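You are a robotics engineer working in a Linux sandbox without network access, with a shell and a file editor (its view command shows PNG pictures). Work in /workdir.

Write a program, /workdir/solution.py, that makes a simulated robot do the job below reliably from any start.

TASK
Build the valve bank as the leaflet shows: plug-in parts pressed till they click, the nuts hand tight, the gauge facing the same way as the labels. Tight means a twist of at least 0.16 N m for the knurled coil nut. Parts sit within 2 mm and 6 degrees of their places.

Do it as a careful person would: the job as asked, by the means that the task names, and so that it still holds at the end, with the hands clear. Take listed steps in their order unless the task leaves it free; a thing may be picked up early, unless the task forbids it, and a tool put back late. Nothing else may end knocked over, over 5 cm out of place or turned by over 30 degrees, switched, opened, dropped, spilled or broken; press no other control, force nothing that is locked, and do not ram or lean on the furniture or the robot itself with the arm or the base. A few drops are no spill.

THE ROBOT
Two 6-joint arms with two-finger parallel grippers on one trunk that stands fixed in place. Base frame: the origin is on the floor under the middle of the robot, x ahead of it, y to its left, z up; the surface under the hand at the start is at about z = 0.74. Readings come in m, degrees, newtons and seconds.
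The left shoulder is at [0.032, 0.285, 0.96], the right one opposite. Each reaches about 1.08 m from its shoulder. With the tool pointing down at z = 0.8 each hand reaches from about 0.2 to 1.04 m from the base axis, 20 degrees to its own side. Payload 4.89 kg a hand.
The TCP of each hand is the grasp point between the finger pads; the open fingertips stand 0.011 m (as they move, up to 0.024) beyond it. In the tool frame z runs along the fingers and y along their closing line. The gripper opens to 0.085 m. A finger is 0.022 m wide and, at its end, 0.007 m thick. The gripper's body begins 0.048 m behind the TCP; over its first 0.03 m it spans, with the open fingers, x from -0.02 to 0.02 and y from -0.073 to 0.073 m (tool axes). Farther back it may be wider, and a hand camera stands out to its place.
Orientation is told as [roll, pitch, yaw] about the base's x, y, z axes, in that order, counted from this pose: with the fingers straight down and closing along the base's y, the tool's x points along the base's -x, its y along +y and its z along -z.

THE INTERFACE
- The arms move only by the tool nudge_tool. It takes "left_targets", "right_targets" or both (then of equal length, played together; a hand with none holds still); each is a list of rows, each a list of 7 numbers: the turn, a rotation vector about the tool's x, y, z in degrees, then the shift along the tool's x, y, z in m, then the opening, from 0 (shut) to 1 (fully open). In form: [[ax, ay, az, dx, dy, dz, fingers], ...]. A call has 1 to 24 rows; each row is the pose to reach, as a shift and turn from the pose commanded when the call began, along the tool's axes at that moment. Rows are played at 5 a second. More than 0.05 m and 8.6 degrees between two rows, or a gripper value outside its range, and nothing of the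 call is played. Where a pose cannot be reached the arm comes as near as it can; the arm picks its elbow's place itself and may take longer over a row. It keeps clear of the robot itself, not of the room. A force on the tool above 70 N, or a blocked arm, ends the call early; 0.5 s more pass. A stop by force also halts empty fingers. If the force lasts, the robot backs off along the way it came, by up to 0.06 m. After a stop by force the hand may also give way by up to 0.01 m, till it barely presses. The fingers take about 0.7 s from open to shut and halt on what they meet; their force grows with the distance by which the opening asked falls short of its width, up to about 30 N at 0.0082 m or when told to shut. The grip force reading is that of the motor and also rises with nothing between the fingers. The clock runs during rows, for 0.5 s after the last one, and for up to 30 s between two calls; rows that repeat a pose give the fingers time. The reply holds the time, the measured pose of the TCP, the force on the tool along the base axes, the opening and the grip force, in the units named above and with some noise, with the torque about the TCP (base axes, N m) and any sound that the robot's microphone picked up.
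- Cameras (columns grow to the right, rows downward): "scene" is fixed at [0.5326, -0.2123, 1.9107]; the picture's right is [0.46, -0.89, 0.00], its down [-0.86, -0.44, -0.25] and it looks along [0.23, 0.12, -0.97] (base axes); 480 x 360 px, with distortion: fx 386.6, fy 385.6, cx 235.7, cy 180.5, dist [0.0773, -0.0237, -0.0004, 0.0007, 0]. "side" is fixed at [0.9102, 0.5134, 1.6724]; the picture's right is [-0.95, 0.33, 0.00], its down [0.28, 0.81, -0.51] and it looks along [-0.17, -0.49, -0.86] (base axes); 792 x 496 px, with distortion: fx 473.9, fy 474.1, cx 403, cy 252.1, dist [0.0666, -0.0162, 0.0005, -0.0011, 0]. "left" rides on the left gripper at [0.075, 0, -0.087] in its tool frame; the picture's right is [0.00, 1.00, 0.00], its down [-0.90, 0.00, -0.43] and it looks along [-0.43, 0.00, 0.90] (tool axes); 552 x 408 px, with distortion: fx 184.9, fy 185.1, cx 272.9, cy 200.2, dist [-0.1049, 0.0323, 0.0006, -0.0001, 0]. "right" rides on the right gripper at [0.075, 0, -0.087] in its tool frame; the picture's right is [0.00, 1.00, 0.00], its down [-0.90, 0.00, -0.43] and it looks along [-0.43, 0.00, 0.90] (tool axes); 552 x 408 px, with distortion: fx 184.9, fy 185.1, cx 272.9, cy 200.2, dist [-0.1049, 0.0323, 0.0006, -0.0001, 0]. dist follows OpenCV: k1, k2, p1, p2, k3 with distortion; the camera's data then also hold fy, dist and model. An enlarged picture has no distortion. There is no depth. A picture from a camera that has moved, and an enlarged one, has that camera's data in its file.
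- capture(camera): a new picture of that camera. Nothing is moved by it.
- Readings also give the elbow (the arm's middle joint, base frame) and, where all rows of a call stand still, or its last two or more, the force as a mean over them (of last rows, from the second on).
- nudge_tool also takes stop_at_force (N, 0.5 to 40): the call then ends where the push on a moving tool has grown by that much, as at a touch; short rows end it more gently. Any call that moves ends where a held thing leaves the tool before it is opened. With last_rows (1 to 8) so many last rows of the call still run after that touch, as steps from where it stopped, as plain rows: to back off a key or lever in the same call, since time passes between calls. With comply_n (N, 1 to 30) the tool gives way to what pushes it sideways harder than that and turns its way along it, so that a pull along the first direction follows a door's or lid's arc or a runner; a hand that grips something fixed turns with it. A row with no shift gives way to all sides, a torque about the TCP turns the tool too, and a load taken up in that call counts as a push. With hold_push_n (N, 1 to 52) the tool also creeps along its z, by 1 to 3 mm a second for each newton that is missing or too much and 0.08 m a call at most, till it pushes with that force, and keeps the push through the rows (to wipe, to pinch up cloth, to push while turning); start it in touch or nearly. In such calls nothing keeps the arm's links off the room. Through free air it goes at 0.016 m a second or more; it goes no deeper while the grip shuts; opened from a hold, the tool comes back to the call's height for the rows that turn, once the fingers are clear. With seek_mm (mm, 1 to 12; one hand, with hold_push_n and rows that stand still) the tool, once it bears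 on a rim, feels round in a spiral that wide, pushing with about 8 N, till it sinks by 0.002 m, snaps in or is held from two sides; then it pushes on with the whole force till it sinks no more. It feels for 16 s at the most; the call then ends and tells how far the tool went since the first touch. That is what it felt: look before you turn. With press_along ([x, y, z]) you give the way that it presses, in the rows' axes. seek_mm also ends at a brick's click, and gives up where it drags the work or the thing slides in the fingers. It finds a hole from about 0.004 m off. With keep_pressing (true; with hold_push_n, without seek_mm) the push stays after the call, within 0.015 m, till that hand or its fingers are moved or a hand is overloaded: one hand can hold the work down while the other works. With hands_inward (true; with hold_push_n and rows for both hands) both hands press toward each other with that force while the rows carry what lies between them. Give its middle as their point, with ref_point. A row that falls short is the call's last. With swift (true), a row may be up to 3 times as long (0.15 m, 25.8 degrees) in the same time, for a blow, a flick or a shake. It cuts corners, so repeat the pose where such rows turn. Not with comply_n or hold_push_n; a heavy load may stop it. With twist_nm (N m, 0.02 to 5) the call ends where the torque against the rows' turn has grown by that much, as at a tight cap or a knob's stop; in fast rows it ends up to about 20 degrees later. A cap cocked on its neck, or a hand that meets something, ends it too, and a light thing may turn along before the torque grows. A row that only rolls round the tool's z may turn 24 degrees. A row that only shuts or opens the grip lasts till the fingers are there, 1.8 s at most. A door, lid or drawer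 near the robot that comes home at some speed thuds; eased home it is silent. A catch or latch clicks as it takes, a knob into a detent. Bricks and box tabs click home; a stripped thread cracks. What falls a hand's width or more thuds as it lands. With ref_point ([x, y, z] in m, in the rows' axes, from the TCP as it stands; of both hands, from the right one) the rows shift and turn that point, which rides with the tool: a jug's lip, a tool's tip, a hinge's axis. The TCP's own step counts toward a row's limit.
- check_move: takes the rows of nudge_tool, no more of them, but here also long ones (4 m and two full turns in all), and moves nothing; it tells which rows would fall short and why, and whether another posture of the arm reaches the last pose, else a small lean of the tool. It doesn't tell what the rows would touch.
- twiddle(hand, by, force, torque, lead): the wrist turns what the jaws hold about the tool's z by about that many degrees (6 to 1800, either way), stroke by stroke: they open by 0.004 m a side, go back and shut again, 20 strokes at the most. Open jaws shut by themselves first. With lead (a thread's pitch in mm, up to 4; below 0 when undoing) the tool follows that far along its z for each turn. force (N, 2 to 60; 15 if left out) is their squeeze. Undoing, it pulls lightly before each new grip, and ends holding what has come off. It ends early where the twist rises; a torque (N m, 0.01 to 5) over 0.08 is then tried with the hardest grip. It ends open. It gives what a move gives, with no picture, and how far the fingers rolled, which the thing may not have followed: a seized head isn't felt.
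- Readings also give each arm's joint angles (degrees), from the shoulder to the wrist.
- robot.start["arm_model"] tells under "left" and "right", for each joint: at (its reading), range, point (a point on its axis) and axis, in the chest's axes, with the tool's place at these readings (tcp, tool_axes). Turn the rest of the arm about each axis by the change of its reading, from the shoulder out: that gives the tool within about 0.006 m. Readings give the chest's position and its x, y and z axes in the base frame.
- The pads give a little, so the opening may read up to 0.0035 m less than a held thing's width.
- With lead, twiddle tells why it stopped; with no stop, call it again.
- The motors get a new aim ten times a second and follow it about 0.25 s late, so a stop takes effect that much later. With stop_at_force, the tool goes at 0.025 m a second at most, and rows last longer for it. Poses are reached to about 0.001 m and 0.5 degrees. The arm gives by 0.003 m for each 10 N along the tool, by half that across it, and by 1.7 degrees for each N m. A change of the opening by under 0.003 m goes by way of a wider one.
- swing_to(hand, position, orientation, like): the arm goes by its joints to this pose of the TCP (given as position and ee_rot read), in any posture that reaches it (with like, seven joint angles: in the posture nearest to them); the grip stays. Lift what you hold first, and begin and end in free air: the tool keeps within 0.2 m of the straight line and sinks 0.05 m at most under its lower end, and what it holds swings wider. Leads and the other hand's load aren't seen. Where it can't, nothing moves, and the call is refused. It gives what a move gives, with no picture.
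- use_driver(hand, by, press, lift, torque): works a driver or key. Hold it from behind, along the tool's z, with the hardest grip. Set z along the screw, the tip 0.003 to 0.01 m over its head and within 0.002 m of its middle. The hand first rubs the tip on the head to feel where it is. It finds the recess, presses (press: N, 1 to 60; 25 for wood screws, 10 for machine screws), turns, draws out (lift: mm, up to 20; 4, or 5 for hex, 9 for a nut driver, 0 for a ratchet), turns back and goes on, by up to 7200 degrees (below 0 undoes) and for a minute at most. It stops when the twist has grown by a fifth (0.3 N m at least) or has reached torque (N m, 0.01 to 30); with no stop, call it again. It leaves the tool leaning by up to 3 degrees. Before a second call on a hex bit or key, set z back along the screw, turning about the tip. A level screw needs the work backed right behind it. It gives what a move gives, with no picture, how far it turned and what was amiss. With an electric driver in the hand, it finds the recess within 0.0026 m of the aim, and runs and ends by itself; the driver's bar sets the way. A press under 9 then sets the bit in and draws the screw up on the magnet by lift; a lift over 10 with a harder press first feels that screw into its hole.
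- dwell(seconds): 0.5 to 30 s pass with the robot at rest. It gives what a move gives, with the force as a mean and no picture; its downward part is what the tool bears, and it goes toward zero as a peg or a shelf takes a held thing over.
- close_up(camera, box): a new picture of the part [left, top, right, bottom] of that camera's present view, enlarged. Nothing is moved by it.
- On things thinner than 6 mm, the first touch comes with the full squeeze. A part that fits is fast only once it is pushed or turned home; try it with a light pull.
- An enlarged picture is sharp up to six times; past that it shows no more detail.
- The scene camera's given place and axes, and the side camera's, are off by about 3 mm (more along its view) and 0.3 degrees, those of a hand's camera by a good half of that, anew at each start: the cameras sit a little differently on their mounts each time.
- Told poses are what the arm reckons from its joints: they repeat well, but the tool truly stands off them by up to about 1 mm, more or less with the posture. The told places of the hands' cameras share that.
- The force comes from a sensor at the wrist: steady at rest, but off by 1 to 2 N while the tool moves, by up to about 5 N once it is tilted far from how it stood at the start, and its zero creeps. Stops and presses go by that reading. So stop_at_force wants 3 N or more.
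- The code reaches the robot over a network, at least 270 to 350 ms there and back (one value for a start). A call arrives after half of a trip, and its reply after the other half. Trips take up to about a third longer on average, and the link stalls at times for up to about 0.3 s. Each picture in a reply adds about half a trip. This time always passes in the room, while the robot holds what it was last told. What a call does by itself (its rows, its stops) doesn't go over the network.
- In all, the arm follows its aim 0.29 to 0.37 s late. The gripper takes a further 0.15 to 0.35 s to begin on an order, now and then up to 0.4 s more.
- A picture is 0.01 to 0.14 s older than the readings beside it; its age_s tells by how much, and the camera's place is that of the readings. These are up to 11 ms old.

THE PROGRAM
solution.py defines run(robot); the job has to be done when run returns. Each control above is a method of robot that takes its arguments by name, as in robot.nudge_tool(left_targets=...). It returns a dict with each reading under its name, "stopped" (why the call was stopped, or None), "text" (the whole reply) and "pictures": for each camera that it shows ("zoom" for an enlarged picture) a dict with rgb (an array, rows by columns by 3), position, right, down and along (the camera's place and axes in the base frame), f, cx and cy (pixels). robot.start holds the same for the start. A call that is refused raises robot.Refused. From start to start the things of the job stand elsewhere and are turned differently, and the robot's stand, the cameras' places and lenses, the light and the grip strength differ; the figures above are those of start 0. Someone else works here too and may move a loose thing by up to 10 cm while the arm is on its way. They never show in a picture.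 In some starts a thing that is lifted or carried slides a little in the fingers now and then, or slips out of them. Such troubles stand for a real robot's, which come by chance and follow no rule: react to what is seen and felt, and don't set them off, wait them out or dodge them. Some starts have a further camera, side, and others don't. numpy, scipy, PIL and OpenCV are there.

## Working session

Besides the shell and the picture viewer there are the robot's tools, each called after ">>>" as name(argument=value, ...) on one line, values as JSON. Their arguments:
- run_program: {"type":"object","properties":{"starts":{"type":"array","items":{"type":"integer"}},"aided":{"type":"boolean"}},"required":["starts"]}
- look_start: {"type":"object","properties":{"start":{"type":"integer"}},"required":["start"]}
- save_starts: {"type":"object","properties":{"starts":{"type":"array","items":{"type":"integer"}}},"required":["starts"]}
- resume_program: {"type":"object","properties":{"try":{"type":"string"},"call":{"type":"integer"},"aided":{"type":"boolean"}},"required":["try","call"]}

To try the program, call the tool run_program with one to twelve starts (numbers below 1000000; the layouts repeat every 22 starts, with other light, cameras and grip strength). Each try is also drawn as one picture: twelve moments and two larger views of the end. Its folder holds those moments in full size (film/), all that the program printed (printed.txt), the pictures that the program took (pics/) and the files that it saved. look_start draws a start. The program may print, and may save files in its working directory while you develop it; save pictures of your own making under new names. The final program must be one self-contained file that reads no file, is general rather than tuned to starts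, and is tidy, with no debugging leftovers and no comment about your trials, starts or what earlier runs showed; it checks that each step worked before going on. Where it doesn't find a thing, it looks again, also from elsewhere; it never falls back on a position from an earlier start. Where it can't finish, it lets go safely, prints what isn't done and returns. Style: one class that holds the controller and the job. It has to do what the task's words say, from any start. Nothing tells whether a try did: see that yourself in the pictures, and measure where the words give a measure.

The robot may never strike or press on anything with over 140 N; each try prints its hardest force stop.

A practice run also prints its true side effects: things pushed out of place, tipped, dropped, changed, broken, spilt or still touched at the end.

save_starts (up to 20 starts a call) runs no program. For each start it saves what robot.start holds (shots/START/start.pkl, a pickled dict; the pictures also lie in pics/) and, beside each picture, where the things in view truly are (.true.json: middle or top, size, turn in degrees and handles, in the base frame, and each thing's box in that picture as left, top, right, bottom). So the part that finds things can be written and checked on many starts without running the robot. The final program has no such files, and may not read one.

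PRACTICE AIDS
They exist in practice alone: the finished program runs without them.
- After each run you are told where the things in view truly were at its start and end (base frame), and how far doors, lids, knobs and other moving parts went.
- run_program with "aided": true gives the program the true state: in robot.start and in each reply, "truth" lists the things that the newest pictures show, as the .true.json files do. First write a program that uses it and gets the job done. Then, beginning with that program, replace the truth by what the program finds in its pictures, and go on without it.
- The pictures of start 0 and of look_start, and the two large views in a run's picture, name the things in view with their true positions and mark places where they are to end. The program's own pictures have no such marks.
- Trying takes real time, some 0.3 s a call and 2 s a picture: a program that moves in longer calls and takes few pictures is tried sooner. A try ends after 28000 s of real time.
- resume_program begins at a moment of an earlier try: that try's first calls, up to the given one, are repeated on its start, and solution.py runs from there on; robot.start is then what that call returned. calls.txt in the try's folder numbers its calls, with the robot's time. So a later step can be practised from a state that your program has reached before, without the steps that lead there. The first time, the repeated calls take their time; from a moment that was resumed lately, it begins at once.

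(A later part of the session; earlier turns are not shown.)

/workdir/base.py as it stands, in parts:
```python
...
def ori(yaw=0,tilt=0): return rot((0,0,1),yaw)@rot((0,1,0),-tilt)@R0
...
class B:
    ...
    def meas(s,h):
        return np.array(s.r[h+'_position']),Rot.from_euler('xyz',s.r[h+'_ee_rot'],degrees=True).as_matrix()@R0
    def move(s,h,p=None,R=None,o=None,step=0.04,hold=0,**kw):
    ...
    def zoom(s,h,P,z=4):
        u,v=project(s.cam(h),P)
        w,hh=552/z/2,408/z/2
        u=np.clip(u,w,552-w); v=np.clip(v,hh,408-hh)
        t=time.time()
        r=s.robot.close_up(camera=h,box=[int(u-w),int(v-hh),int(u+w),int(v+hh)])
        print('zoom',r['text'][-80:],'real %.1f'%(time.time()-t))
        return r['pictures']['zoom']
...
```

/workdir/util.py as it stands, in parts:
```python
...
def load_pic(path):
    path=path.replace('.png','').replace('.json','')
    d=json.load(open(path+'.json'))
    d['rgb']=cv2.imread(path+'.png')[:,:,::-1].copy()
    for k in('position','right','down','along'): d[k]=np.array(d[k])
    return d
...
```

View /workdir/v.png

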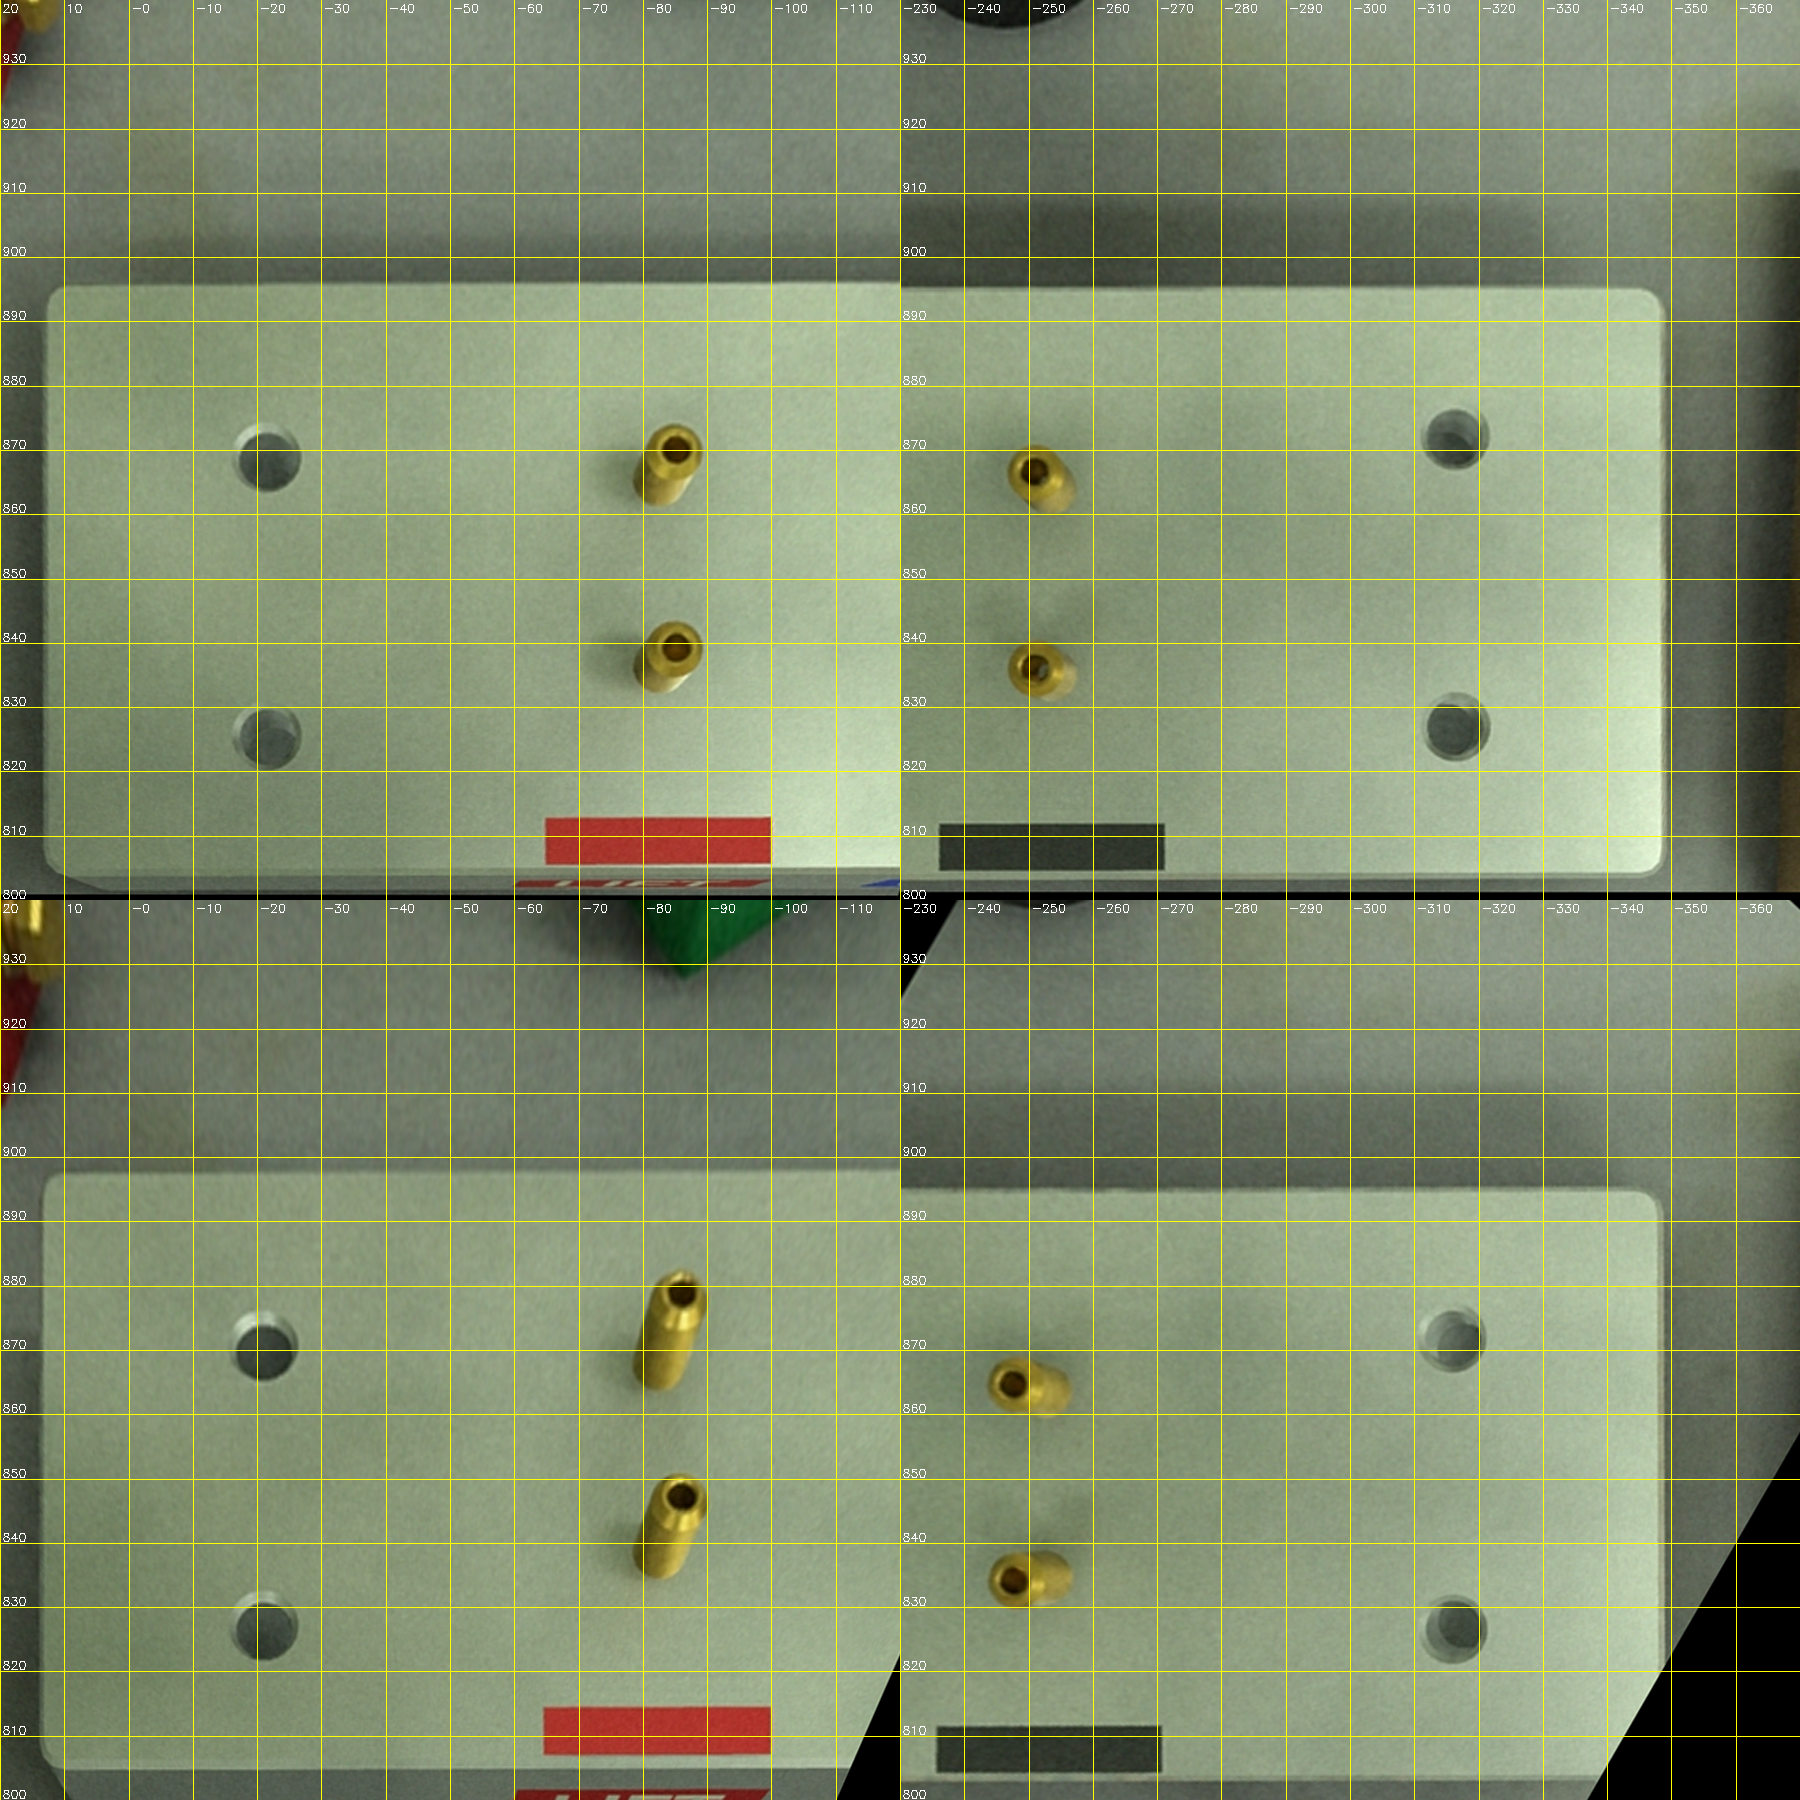

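```bash
mkdir -p /workdir/src; cd /workdir; cat > src/a_geom.py <<'E'
"""Builds the valve bank: gaskets, valves, blanking block, coils, nuts, silencers, coupling, gauge."""
from dataclasses import dataclass, field
from itertools import product

import cv2
import numpy as np
from scipy.spatial import ConvexHull
from scipy.spatial.transform import Rotation

MM = 1e-3
X, Y, Z = np.eye(3)


# ---------------------------------------------------------------- poses

def shift(x=0.0, y=0.0, z=0.0):
    pose = np.eye(4)
    pose[:3, 3] = x, y, z
    return pose


def turn(axis, degrees):
    pose = np.eye(4)
    pose[:3, :3] = Rotation.from_rotvec(np.asarray(axis, float) * degrees, degrees=True).as_matrix()
    return pose


def inverse(pose):
    back = np.eye(4)
    back[:3, :3] = pose[:3, :3].T
    back[:3, 3] = -pose[:3, :3].T @ pose[:3, 3]
    return back


def carry(pose, points):
    return points @ pose[:3, :3].T + pose[:3, 3]


def moved(pose, offset):
    return shift(*offset) @ pose


def turned(pose, rotation, about=None):
    """The pose turned by a rotation vector (base axes, degrees) about a point, by default its own origin."""
    about = pose[:3, 3] if about is None else about
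    return shift(*about) @ turn(rotation, 1) @ shift(*-about) @ pose


def rotation_between(a, b):
    """The rotation vector (base axes, degrees) that turns pose a like pose b."""
    return Rotation.from_matrix(b[:3, :3] @ a[:3, :3].T).as_rotvec(degrees=True)


def heading(vector):
    return np.degrees(np.arctan2(vector[1], vector[0]))


def wrap(degrees, period=360):
    return (degrees + period / 2) % period - period / 2


def length(vector):
    return np.linalg.norm(vector, axis=-1)


# ---------------------------------------------------------------- shapes (given in mm)

def circle(radius, z, x=0, y=0, sides=32):
    angle = np.linspace(0, 2 * np.pi, sides, endpoint=False)
    return np.stack([x + radius * np.cos(angle), y + radius * np.sin(angle), np.full(sides, z)], 1)


def rectangle(half_x, half_y, z, x=0, y=0, radius=0):
    angle = np.radians([0, 30, 60, 90] if radius else [0])
    return np.array([(x + sx * (half_x - radius) + radius * np.cos(a + k * np.pi / 2),
                      y + sy * (half_y - radius) + radius * np.sin(a + k * np.pi / 2), z)
                     for k, (sx, sy) in enumerate([(1, 1), (-1, 1), (-1, -1), (1, -1)]) for a in angle])


def lathe(profile, x=0, y=0, sides=32):
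    return np.vstack([circle(radius, z, x, y, sides) for radius, z in profile])


def slab(half_x, half_y, low, high, radius=0, bevel=0):
    levels = [(bevel, low), (0, low + bevel), (0, high - bevel), (bevel, high)]
    return np.vstack([rectangle(half_x - cut, half_y - cut, z, radius=max(radius - cut, 0)) for cut, z in levels])


class Shape:
    """A rigid thing made of coloured convex solids, with sample points on the edges that a camera can see."""

    def __init__(self, solids, marks=(), spacing=1.0):
        self.corners, self.planes, self.colours = [], [], []
        edges = []
        for colour, corners in solids:
            hull = ConvexHull(corners)
            self.colours.append(colour)
            self.corners.append(corners[hull.vertices] * MM)
            self.planes.append(np.unique(hull.equations.round(5), axis=0) * [1, 1, 1, MM])
            normals = hull.equations[:, :3]
            for face, others in enumerate(hull.neighbors):
                for other in others[others > face]:
                    bend = normals[face] @ normals[other]
                    if bend < 0.9999:
                        ends = corners[np.intersect1d(hull.simplices[face], hull.simplices[other])]
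                        edges.append((*ends, normals[face], normals[other], bend < 0.3))
        for outline in marks:
            normal = np.cross(outline[1] - outline[0], outline[2] - outline[1])
            normal /= length(normal)
            edges += [(a, b, normal, normal, True) for a, b in zip(outline, np.roll(outline, -1, 0))]
        samples = []
        for a, b, first, second, sharp in edges:
            count = int(np.ceil(length(b - a) / spacing))
            samples += [(*(a + (b - a) * (k + 0.5) / count) * MM, *(b - a) / length(b - a), *first, *second, sharp,
                         length(b - a) / count) for k in range(count)]
        samples = np.array(samples)
        self.points, self.tangents, self.first, self.second = np.split(samples[:, :12], 4, axis=1)
        self.sharp, self.weights = samples[:, 12] > 0, samples[:, 13]
        self.hull = np.vstack(self.corners)

    def hides(self, points, eye, margin):
        """Which points lie behind the shape, grown by the margin, as seen from the eye (shape's own frame)."""
        hidden = np.zeros(len(points), bool)
        for planes in self.planes:
            depth = points @ planes[:, :3].T + planes[:, 3] - margin
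            rate = (eye - points) @ planes[:, :3].T
            crossing = -depth / np.where(np.abs(rate) < 1e-12, 1e-12, rate)
            enters = np.where(rate < 0, crossing, 0).max(1)
            leaves = np.where(rate >= 0, crossing, 1).min(1)
            hidden |= np.maximum(enters, 0) < np.minimum(leaves, 1)
        return hidden

    def seen_edges(self, eye):
        """Indices of the samples on outlines and sharp edges that face the eye."""
        sight = eye - self.points
        first, second = (self.first * sight).sum(1) > 0, (self.second * sight).sum(1) > 0
        index = np.flatnonzero((first != second) | (first & self.sharp))
        return index[~self.hides(self.points[index], eye, -0.15 * MM)]
E
cat > src/b_view_dev.py <<'E'
class View:
    def __init__(self, picture, correction=np.eye(4)):
        axes = np.array([picture["right"], picture["down"], picture["along"]], float).T
        self.pose = np.eye(4)
        self.pose[:3, :3] = Rotation.from_matrix(axes).as_matrix()
        self.pose[:3, 3] = picture["position"]
        self.pose = self.pose @ correction
        self.focal = np.array([picture["f"], picture.get("fy", picture["f"])])
        self.centre = np.array([picture["cx"], picture["cy"]])
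        self.dist = picture.get("dist")
        self.rgb = picture["rgb"]
        self.size = np.array(self.rgb.shape[1::-1])
        self.tone = cv2.GaussianBlur(np.log(self.rgb.astype(np.float32) + 40), (0, 0), 0.8)
        self.blockers=[]
    @property
    def eye(self): return self.pose[:3,3]
    def project(self, points):
        local = (points - self.eye) @ self.pose[:3, :3]
        flat = local[..., :2] / np.maximum(local[..., 2:], 1e-3)
        if self.dist is not None:
            k1, k2, p1, p2, k3 = self.dist
            x, y = flat[..., 0], flat[..., 1]
            r = x * x + y * y
            gain = 1 + r * (k1 + r * (k2 + r * k3))
            flat = np.stack([x * gain + 2 * p1 * x * y + p2 * (r + 2 * x * x),
                             y * gain + p1 * (r + 2 * y * y) + 2 * p2 * x * y], -1)
        return flat * self.focal + self.centre
    def inside(self, pixels, border=0):
        return ((pixels >= border) & (pixels < self.size - 1 - border)).all(-1)
    def sample(self, image, pixels):
        return cv2.remap(image, pixels.astype(np.float32), None, cv2.INTER_LINEAR, borderMode=cv2.BORDER_REPLICATE)
    def edges(self, shape, pose):
        index = shape.seen_edges(carry(inverse(pose), self.eye))
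        points = carry(pose, shape.points[index])
        pixels = self.project(points)
        keep = self.inside(pixels, 4)
        for other, where in self.blockers:
            back = inverse(where)
            keep &= ~other.hides(carry(back, points), carry(back, self.eye), 1.5 * MM)
        along = self.project(points + shape.tangents[index] @ pose[:3, :3].T * 1e-4) - pixels
        scale = length(along) + 1e-9
        normals = along[:, ::-1] * [1, -1] / scale[:, None]
        weights = shape.weights[index] * scale / np.median(scale) if len(index) else scale
        return index[keep], pixels[keep], normals[keep], weights[keep]
    def find_edges(self, pixels, normals, reach):
        steps = np.arange(-int(reach) - 3, int(reach) + 4)
        line = pixels[:, None] + steps[:, None] * normals[:, None]
        side = normals[:, None, ::-1] * [1, -1]
        profile = sum(self.sample(self.tone, line + k * side) for k in (-1.5, 0, 1.5)) / 3
        slope = length(profile[:, 2:] - profile[:, :-2]) / 2
        a, b, c = slope[:, :-2], slope[:, 1:-1], slope[:, 2:]
        merit = np.where((b >= a) & (b > c), b * np.exp(-0.5 * (steps[2:-2] / reach) ** 2), 0)
        best = merit.argmax(1)
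        a, b, c, merit = (v[np.arange(len(best)), best] for v in (a, b, c, merit))
        offset = steps[2:-2][best] + np.clip(0.5 * (a - c) / np.minimum(a - 2 * b + c, -1e-6), -0.5, 0.5)
        return offset, np.where(merit > 0, b, 0)

def nudged(pose, step):
    return moved(turned(pose, step[3:]), step[:3]*MM)

def fit(views, shape, pose, freedom, reaches=(10,6,4,3,2,2), prior=None):
    """freedom: (k,6) steps in mm / degrees"""
    freedom=np.array(freedom,float)
    for reach in reaches:
        J=[];r=[];w=[]
        for view in views:
            index,pixels,normals,weights=view.edges(shape,pose)
            if not len(index): continue
            off,strength=view.find_edges(pixels,normals,reach)
            J.append(np.stack([((view.project(carry(nudged(pose,f*0.01),shape.points[index]))-pixels)*normals).sum(1)*100 for f in freedom],1))
            r.append(off); w.append(weights*np.clip((strength-0.015)/0.06,0,1))
        J=np.vstack(J); r=np.concatenate(r); w=np.concatenate(w)
        d=np.zeros(len(freedom))
        for it in range(6):
            W=w/(1+((r-J@d)/(reach/3))**2)
            d=np.linalg.solve(J.T@(J*W[:,None])+1e-1*np.eye(len(d)),J.T@(W*r))
        pose=nudged(pose,d@freedom)
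    e=r-J@d
    return pose, dict(n=len(r),inl=float((w*(np.abs(e)<1)).sum()/max(w.sum(),1e-9)),rms=float(np.sqrt((W*e*e).sum()/W.sum())),cover=float((w>0.3).mean()))

def draw(view,shape,pose,im=None,s=2,col=(0,255,255)):
    if im is None: im=cv2.resize(view.rgb[:,:,::-1],None,fx=s,fy=s,interpolation=cv2.INTER_CUBIC)
    _,px,_,_=view.edges(shape,pose)
    for u in px: cv2.circle(im,(int(round(((u[0]+.5)*s-.5)*16)),int(round(((u[1]+.5)*s-.5)*16))),10,col,-1,cv2.LINE_AA,4)
    return im
E
cat > fitman.py <<'E'
exec(open('/workdir/src/a_geom.py').read()); exec(open('/workdir/src/b_view_dev.py').read())
from util import load_pic
def manifold(p):
    solids=[('alu',slab(p['hx'],p['hy'],-p['H'],0,p['rad'],p['bev']))]
    marks=[]
    for k in range(4):
        y=p['y0']+(1.5-k)*p['pitch']
        for sx in(-1,1):
            solids.append(('brass',lathe([(p['pr'],0),(p['pr'],p['ph']-p['pc']),(p['pt'],p['ph'])],p['x0']+sx*p['px'],y,24)))
            marks.append(circle(p['pb'],p['ph'],p['x0']+sx*p['px'],y,16))
        marks.append(rectangle(p['lw'],p['ll'],p['lz'],p['lx'],y))
    for x,y in((p['gx'],p['gy']),(p['cx'],p['cy']),(p['s1'],p['sy']),(p['s2'],p['sy'])): marks.append(circle(p['hr'],0,x,y,24))
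    return Shape(solids,marks)
P=dict(hx=45.,hy=180.,H=27.,rad=4.,bev=0.7,y0=0.,x0=0.,pitch=56.5,pr=4.,ph=12.,pc=2.,pt=2.7,pb=2.,px=15.,lw=3.5,ll=17.,lx=-41.,lz=0.1,gx=18.5,gy=146.,cx=-25.,cy=146.,s1=22.,s2=-22.,sy=-146.,hr=5.2)
if __name__=='__main__':
    d='runs/004_start21/pics/'
    S=manifold(P); ims=[]
    for n,(x,y) in (('005',(0.8505,-0.167)),('007',(0.850,-0.167)),('010',(0.850,-0.167)),('012',(0.8495,-0.168)),('015',(0.8495,-0.168))):
        v=View(load_pic(d+n+'_zoom'))
        T,q=fit([v],S,shift(x,y,0.768),np.eye(6),reaches=(10,10,6,6,4,3,2,2))
        print(n,T[:3,3].round(4),rotation_between(np.eye(4),T).round(2),q)
        ims.append(draw(v,S,T))
    cv2.imwrite('v.png',np.vstack([np.hstack(ims[:2]),np.hstack(ims[2:4])]))
E
python3 fitman.py
```

```text
005 [ 0.8495 -0.1667  0.7683] [-1.01 -0.56 -0.43] {'n': 782, 'inl': 0.7023640993548493, 'rms': 0.4976632422683065, 'cover': 0.8836317135549873}
007 [ 0.848  -0.166   0.7717] [-1.98  0.88 -0.75] {'n': 743, 'inl': 0.6962137167048817, 'rms': 0.5467676917478489, 'cover': 0.8586810228802153}
010 [ 0.8497 -0.1685  0.7711] [0.21 4.39 0.24] {'n': 1829, 'inl': 0.7746629038383853, 'rms': 0.4707648924745301, 'cover': 0.8950246036085292}
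012 [ 0.8493 -0.1685  0.7667] [-0.12 -1.63 -0.01] {'n': 736, 'inl': 0.7296074774801689, 'rms': 0.48628737972510816, 'cover': 0.8328804347826086}
015 [ 0.8496 -0.1687  0.7666] [-1.12  0.52 -0.15] {'n': 869, 'inl': 0.6509206712711383, 'rms': 0.6533989515429722, 'cover': 0.8515535097813579}
```

View /workdir/v.png

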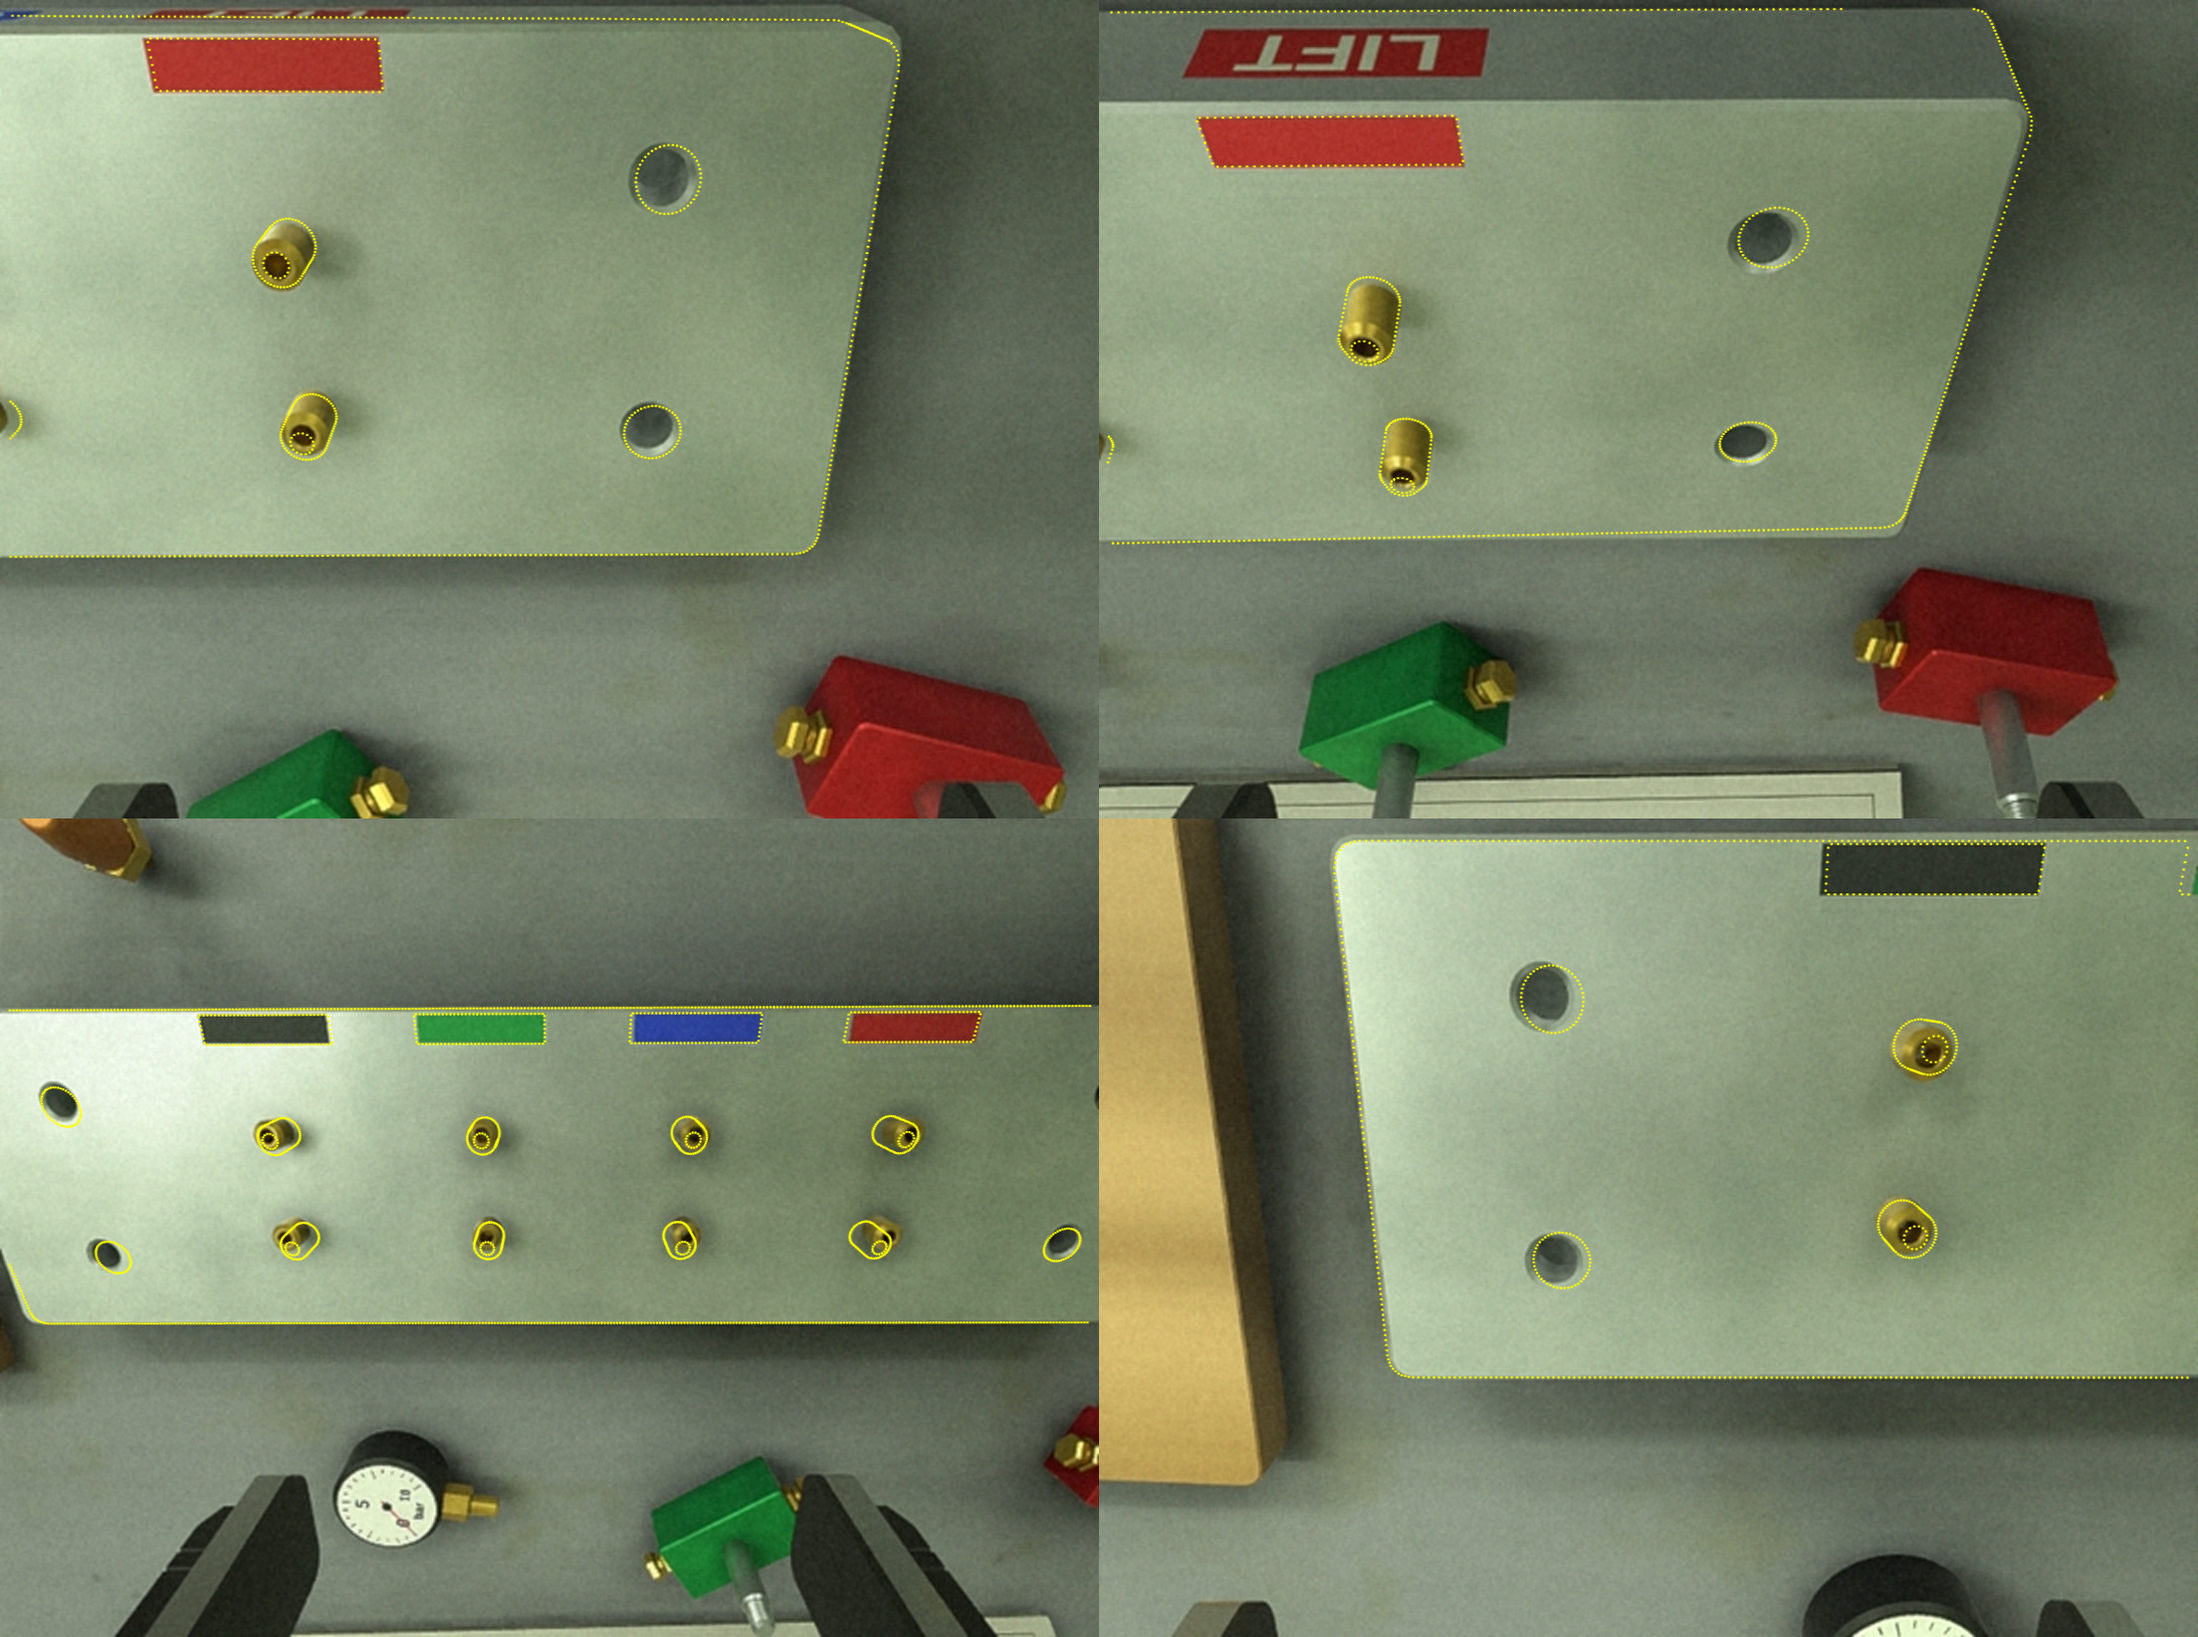

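```bash
cd /workdir; cat > body.py <<'E'
def run(robot):
    b=B(robot)
    M={0.7019:(0.85,-0.167),0.6895:(0.908,-0.126)}[robot.start['left_position'][0]]
    M=np.array([*M,0.768]); log=[]
    b.move('right',[0.75,-0.2,0.95],ori(0,0))
    for dy,yaw,tilt,d,z in [(0.115,0,15,0.18,3),(0.115,40,30,0.18,3),(0.115,-30,35,0.18,3),(0.03,0,10,0.18,3),(0.03,60,20,0.18,3),(-0.03,0,30,0.18,3),(0,0,20,0.3,2.5),
          (-0.115,0,0,0.18,3),(-0.115,0,20,0.18,3),(-0.115,0,40,0.18,3),(-0.115,80,10,0.18,3),(-0.115,-80,10,0.18,3),(-0.115,-140,-10,0.18,3),(-0.115,-140,-40,0.18,3),(-0.115,-40,30,0.25,4)]:
        b.view('right',M+[0,dy,0],yaw,tilt,d,z); log.append({k:v for k,v in b.r.items() if k!='pictures'})
    b.move('right',M+[0,0,0.07],ori(0,10))
    for o in (1,0.7,0.4,0.2,0):
        b.move('right',o=o,hold=2)
        p,R=b.meas('right'); b.zoom('right',p,2.5); log.append({k:v for k,v in b.r.items() if k!='pictures'})
    robot.capture(camera='right')
    robot.close_up(camera='side',box=[250,100,550,400])
    # fine positioning
    for tgt in ([0.8,-0.1,0.86],[0.85,-0.25,0.84],[0.88,-0.07,0.84]):
        tgt=np.array(tgt); R=ori(0,15)
        b.move('right',tgt,R)
        r=robot.dwell(seconds=0.5); print('dwell',(np.array(r['right_position'])-tgt)*1000,r['right_ee_rot'])
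        r=robot.dwell(seconds=2); print('dwell',(np.array(r['right_position'])-tgt)*1000,r['right_ee_rot']); b.r=r
        for k in range(3):
            p,Q=b.meas('right')
            b.move('right',b.cmd['right'][0]+tgt-p); print('  corr',(b.meas('right')[0]-tgt)*1000)
        for k in range(3):
            b.move('right',b.cmd['right'][0]+[0,0,-0.01]); print('  down',(b.meas('right')[0]-tgt)*1000)
    # the left hand looks at the right one
    b.move('right',[0.75,-0.05,0.9],ori(0,0),o=0.4)
    b.move('left',[0.72,0.2,0.95],ori(0,0))
    b.move('left',[0.72,0.2,0.93],ori(-90,55)); b.zoom('left',[0.75,-0.05,0.96],2)
    b.move('right',R=ori(90,0)); b.zoom('left',[0.75,-0.05,0.96],2)
    b.move('right',o=1); b.zoom('left',[0.75,-0.05,0.96],2)
    b.move('right',o=0,hold=2); b.zoom('left',[0.75,-0.05,0.96],2)
    if M[0]>0.9:
        b.move('right',[0.7,-0.3,0.95],ori(0,0),o=1)
        for yaw,tilt in((0,0),(0,40),(-70,40),(70,40)):
            b.view('right',(0.725,-0.415,0.75),yaw,tilt,0.2,3.5)
    pickle.dump(log,open('log.pkl','wb'))
E
cat base.py body.py > solution.py
```

```text
(no output)
```

>>> run_program(starts=[21,3])

```text
start 21: the program ran to its end; ended at 123 s after 81 calls; force stops 0; side effects: none; picture: runs/005_start21/film.png
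truly, at the start (base frame, m): valve gasket middle [0.682, -0.108, 0.758], turned -94.0 degrees; valve gasket middle [0.678, -0.164, 0.758], turned -94.0 degrees; valve gasket middle [0.674, -0.22, 0.758], turned -94.0 degrees; valve gasket middle [0.67, -0.276, 0.758], turned -94.0 degrees; solenoid coil middle [0.842, 0.206, 0.755], turned -172.0 degrees; solenoid coil middle [0.634, 0.002, 0.755], turned 146.0 degrees; solenoid coil middle [0.939, 0.308, 0.755], turned 94.0 degrees; plug-in valve middle [0.961, 0.046, 0.773], turned -17.0 degrees; plug-in valve middle [0.626, 0.209, 0.773], turned -29.0 degrees; plug-in valve middle [0.988, -0.11, 0.773], turned 33.0 degrees; knurled coil nut middle [0.728, -0.002, 0.746], turned 143.0 degrees; knurled coil nut middle [0.687, 0.348, 0.746], turned -112.0 degrees; knurled coil nut middle [0.702, 0.131, 0.746], turned -22.0 degrees; blanking block middle [0.994, -0.497, 0.748], turned 26.0 degrees; manifold gauge middle [0.973, -0.233, 0.751], turned 171.0 degrees; supply coupling middle [0.676, -0.503, 0.758], turned -65.0 degrees
truly, at the end (base frame, m): valve gasket middle [0.682, -0.108, 0.758], turned -94.0 degrees; valve gasket middle [0.678, -0.164, 0.758], turned -94.0 degrees; valve gasket middle [0.674, -0.22, 0.758], turned -94.0 degrees; valve gasket middle [0.67, -0.276, 0.758], turned -94.0 degrees; solenoid coil middle [0.842, 0.206, 0.755], turned -172.0 degrees; solenoid coil middle [0.634, 0.002, 0.755], turned 146.0 degrees; solenoid coil middle [0.939, 0.308, 0.755], turned 94.0 degrees; plug-in valve middle [0.961, 0.046, 0.773], turned -17.0 degrees; plug-in valve middle [0.626, 0.209, 0.773], turned -29.0 degrees; plug-in valve middle [0.988, -0.11, 0.773], turned 33.0 degrees; knurled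 coil nut middle [0.728, -0.002, 0.746], turned 143.0 degrees; knurled coil nut middle [0.687, 0.348, 0.746], turned -112.0 degrees; knurled coil nut middle [0.702, 0.131, 0.746], turned -22.0 degrees; blanking block middle [0.994, -0.497, 0.748], turned 26.0 degrees; manifold gauge middle [0.973, -0.233, 0.751], turned 171.0 degrees; supply coupling middle [0.676, -0.503, 0.758], turned -65.0 degrees
  down [ -0.7   0.  -31. ]
right t 94.3 real 1.6 pos [ 0.8806 -0.07    0.84  ] err [0.6 0.  0. ] [-0.19 -0.1   0.05] F [0.3, 0.5, -1.1] T [-0.02, -0.01, 0.0] gap 0.0 33.9 None [] 
dwell [ 0.5  0.2 -0.1] [0.0, -15.1, 0.2]
dwell [ 0.5  0.2 -0.1] [0.0, -15.1, 0.2]
right t 99.8 real 1.4 pos [ 0.8805 -0.0698  0.8399] err [ 1.   0.4 -0.2] [ 0.  -0.1  0.2] F [0.1, 1.1, -1.2] T [-0.1, -0.03, -0.03] gap 0.0 34.0 None [] 
  corr [ 0.5  0.2 -0.1]
right t 101.0 real 0.9 pos [ 0.8793 -0.0698  0.84  ] err [ 0.3  0.6 -0.2] [ 0.  -0.1  0.2] F [0.0, 1.0, -1.5] T [-0.09, -0.06, -0.03] gap 0.0 34.1 None [] 
  corr [-0.7  0.2  0. ]
right t 102.2 real 0.8 pos [ 0.8805 -0.0708  0.84  ] err [ 0.8 -0.2 -0.2] [ 0.  -0.1  0.2] F [0.0, 1.2, -1.9] T [-0.12, -0.06, -0.03] gap 0.0 33.5 None [] 
  corr [ 0.5 -0.8  0. ]
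right t 103.4 real 0.9 pos [ 0.8805 -0.0708  0.8302] err [ 0.8 -0.2  0. ] [ 0.  -0.1  0.2] F [0.4, 0.9, -1.0] T [-0.08, 0.03, -0.02] gap 0.0 33.5 None [] 
  down [ 0.5 -0.8 -9.8]
right t 104.6 real 0.9 pos [ 0.8805 -0.0709  0.8203] err [ 0.8 -0.3  0.1] [ 0.  -0.1  0.2] F [0.3, 0.7, -0.5] T [-0.04, 0.02, -0.01] gap 0.0 33.6 None [] 
  down [  0.5  -0.9 -19.7]
right t 105.7 real 1.4 pos [ 0.8804 -0.0708  0.8104] err [ 0.7 -0.2  0.2] [ 0.  -0.1  0.2] F [0.8, 1.0, -0.3] T [-0.09, 0.09, -0.02] gap 0.0 33.8 None [] 
  down [  0.4  -0.8 -29.6]
right t 107.5 real 1.3 pos [ 0.7504 -0.0498  0.8996] err [ 0.4  0.2 -0.4] [-0.2 -0.3  0.3] F [0.3, 0.3, -0.4] T [-0.03, 0.06, 0.0] gap 0.034 0.0 None [] 
left t 109.2 real 1.2 pos [0.72   0.1996 0.9495] err [ 0.  -0.4 -0.5] [ 0.1 -0.  -0.1] F [0.0, -0.2, 0.1] T [0.04, -0.01, -0.02] gap 0.0851 0.0 None [] 
left t 112.8 real 2.4 pos [0.7206 0.1999 0.9305] err [ 0.6 -0.1  0.5] [-0.1  -0.11  0.06] F [3.0, -0.9, -0.6] T [0.01, 0.31, -0.33] gap 0.0851 0.0 None [] 
zoom 1.83 times; it has an f, cx and cy of its own real 2.4
right t 116.7 real 2.2 pos [ 0.7506 -0.0497  0.9   ] err [0.6 0.3 0. ] [ 0.1 -0.1 -0.1] F [-0.3, 0.1, 0.1] T [0.0, -0.05, 0.0] gap 0.034 0.1 None [] 
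zoom 1.83 times; it has an f, cx and cy of its own real 1.5
right t 119.3 real 1.2 pos [ 0.7506 -0.0497  0.9001] err [0.6 0.3 0.1] [ 0.1 -0.1 -0.2] F [-0.1, -0.4, 0.2] T [0.06, -0.01, -0.01] gap 0.0851 0.1 None [] 
zoom 1.83 times; it has an f, cx and cy of its own real 1.5
right t 122.3 real 1.5 pos [ 0.7506 -0.0497  0.9001] err [0.6 0.3 0.1] [ 0.1 -0.1 -0.2] F [0.1, 0.0, -0.1] T [0.01, 0.01, 0.0] gap 0.0 35.2 None [] 
zoom 1.83 times; it has an f, cx and cy of its own real 1.2

start 3: the program ran to its end; ended at 142 s after 90 calls; force stops 0; side effects: none; picture: runs/005_start3/film.png
truly, at the start (base frame, m): valve gasket middle [0.751, -0.046, 0.758], turned -82.0 degrees; valve gasket middle [0.759, -0.101, 0.758], turned -82.0 degrees; valve gasket middle [0.766, -0.157, 0.758], turned -82.0 degrees; valve gasket middle [0.774, -0.212, 0.758], turned -82.0 degrees; solenoid coil middle [0.788, 0.225, 0.755], turned -2.0 degrees; solenoid coil middle [0.902, 0.269, 0.755], turned -74.0 degrees; solenoid coil middle [0.817, 0.106, 0.755], turned 101.0 degrees; plug-in valve middle [1.021, -0.107, 0.773], turned 168.0 degrees; plug-in valve middle [0.676, 0.327, 0.773], turned -4.0 degrees; plug-in valve middle [1.003, 0.139, 0.773], turned -92.0 degrees; knurled coil nut middle [0.98, 0.34, 0.746], turned 178.0 degrees; knurled coil nut middle [0.699, 0.105, 0.746], turned -45.0 degrees; knurled coil nut middle [0.673, 0.033, 0.746], turned 13.0 degrees; blanking block middle [0.746, -0.429, 0.748], turned -92.0 degrees; manifold gauge middle [0.714, -0.406, 0.757], turned -139.0 degrees; supply coupling middle [0.783, -0.485, 0.758], turned 47.0 degrees
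truly, at the end (base frame, m): valve gasket middle [0.751, -0.046, 0.758], turned -82.0 degrees; valve gasket middle [0.759, -0.101, 0.758], turned -82.0 degrees; valve gasket middle [0.766, -0.157, 0.758], turned -82.0 degrees; valve gasket middle [0.774, -0.212, 0.758], turned -82.0 degrees; solenoid coil middle [0.788, 0.225, 0.755], turned -2.0 degrees; solenoid coil middle [0.902, 0.269, 0.755], turned -74.0 degrees; solenoid coil middle [0.817, 0.106, 0.755], turned 101.0 degrees; plug-in valve middle [1.021, -0.107, 0.773], turned 168.0 degrees; plug-in valve middle [0.676, 0.327, 0.773], turned -4.0 degrees; plug-in valve middle [1.003, 0.139, 0.773], turned -92.0 degrees; knurled coil nut middle [0.98, 0.34, 0.746], turned 178.0 degrees; knurled coil nut middle [0.699, 0.105, 0.746], turned -45.0 degrees; knurled coil nut middle [0.673, 0.033, 0.746], turned 13.0 degrees; blanking block middle [0.746, -0.429, 0.748], turned -92.0 degrees; manifold gauge middle [0.714, -0.406, 0.757], turned -139.0 degrees; supply coupling middle [0.783, -0.485, 0.758], turned 47.0 degrees
0.8205] err [ 0.7 -0.1 -0.2] [ 0.29  0.1  -0.12] F [0.3, -1.0, 1.0] T [0.1, 0.08, 0.05] gap 0.0 18.1 None [] 
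  down [ -0.3  -0.2 -19.5]
right t 107.0 real 0.9 pos [ 0.8794 -0.0701  0.8107] err [0.4 0.  0. ] [ 0.29  0.2  -0.12] F [0.2, -1.2, 1.1] T [0.12, 0.07, 0.03] gap 0.0 18.5 None [] 
  down [ -0.6  -0.1 -29.3]
right t 108.9 real 1.2 pos [ 0.7504 -0.0494  0.8999] err [ 0.4  0.6 -0.1] [ 0.1 -0.4  0. ] F [-0.3, 0.5, -0.2] T [-0.08, -0.03, -0.01] gap 0.034 0.0 None [] 
left t 110.8 real 1.9 pos [0.7199 0.1997 0.9502] err [-0.1 -0.3  0.2] [ 0.1 -0.  -0.1] F [-0.4, 0.5, -0.4] T [-0.03, -0.07, 0.02] gap 0.0852 0.0 None [] 
left t 114.5 real 2.2 pos [0.72   0.2006 0.9303] err [0.  0.6 0.3] [-0.1 -0.  -0. ] F [0.5, -1.0, 0.2] T [-0.01, 0.05, 0.0] gap 0.0852 0.0 None [] 
zoom 1.83 times; it has an f, cx and cy of its own real 1.9
right t 118.6 real 2.4 pos [ 0.7505 -0.0494  0.8996] err [ 0.5  0.6 -0.4] [ 0.2  0.1 -0.1] F [-0.1, 0.1, 0.2] T [-0.03, -0.01, -0.01] gap 0.034 0.1 None [] 
zoom 1.83 times; it has an f, cx and cy of its own real 1.3
right t 121.0 real 1.2 pos [ 0.7505 -0.0494  0.8997] err [ 0.5  0.6 -0.3] [ 0.2  0.1 -0.2] F [-0.1, -0.1, 0.1] T [-0.01, -0.02, -0.01] gap 0.0852 0.0 None [] 
zoom 1.83 times; it has an f, cx and cy of its own real 1.2
right t 124.1 real 2.0 pos [ 0.7505 -0.0494  0.8997] err [ 0.5  0.6 -0.3] [ 0.2  0.1 -0.2] F [0.2, -0.1, 0.0] T [0.0, 0.02, 0.0] gap 0.0 19.7 None [] 
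zoom 1.83 times; it has an f, cx and cy of its own real 1.4
right t 128.3 real 2.5 pos [ 0.7006 -0.2997  0.9499] err [ 0.6  0.3 -0.1] [-0.  -0.1 -0. ] F [0.2, -0.1, -0.1] T [0.0, 0.03, 0.0] gap 0.0852 0.0 None [] 
right t 130.1 real 2.0 pos [ 0.7496 -0.4145  0.855 ] err [ 0.9  0.5 -0.7] [-0. -0. -0.] F [0.3, 0.0, -0.3] T [-0.03, 0.05, 0.0] gap 0.0852 0.1 None [] 
zoom 3.34 times; it has an f, cx and cy of its own real 1.1
right t 132.7 real 1.3 pos [ 0.676  -0.4146  0.8455] err [ 0.8  0.4 -0.7] [-0.15  0.2  -0.13] F [0.2, -2.7, 1.9] T [0.26, 0.2, 0.22] gap 0.0852 0.1 None [] 
zoom 3.37 times; it has an f, cx and cy of its own real 1.2
right t 136.2 real 1.8 pos [ 0.7089 -0.3678  0.8457] err [ 0.9  0.5 -0.5] [-0.  -0.  -0.2] F [-1.2, -0.3, 1.8] T [0.23, -0.03, 0.11] gap 0.0852 0.0 None [] 
zoom 3.37 times; it has an f, cx and cy of its own real 1.6
right t 141.4 real 2.7 pos [ 0.7089 -0.4614  0.8453] err [ 0.9  0.3 -0.9] [0.15 0.11 0.13] F [1.1, -2.0, -1.1] T [0.24, 0.03, 0.13] gap 0.0852 0.0 None [] 
zoom 3.34 times; it has an f, cx and cy of its own real 1.0
```

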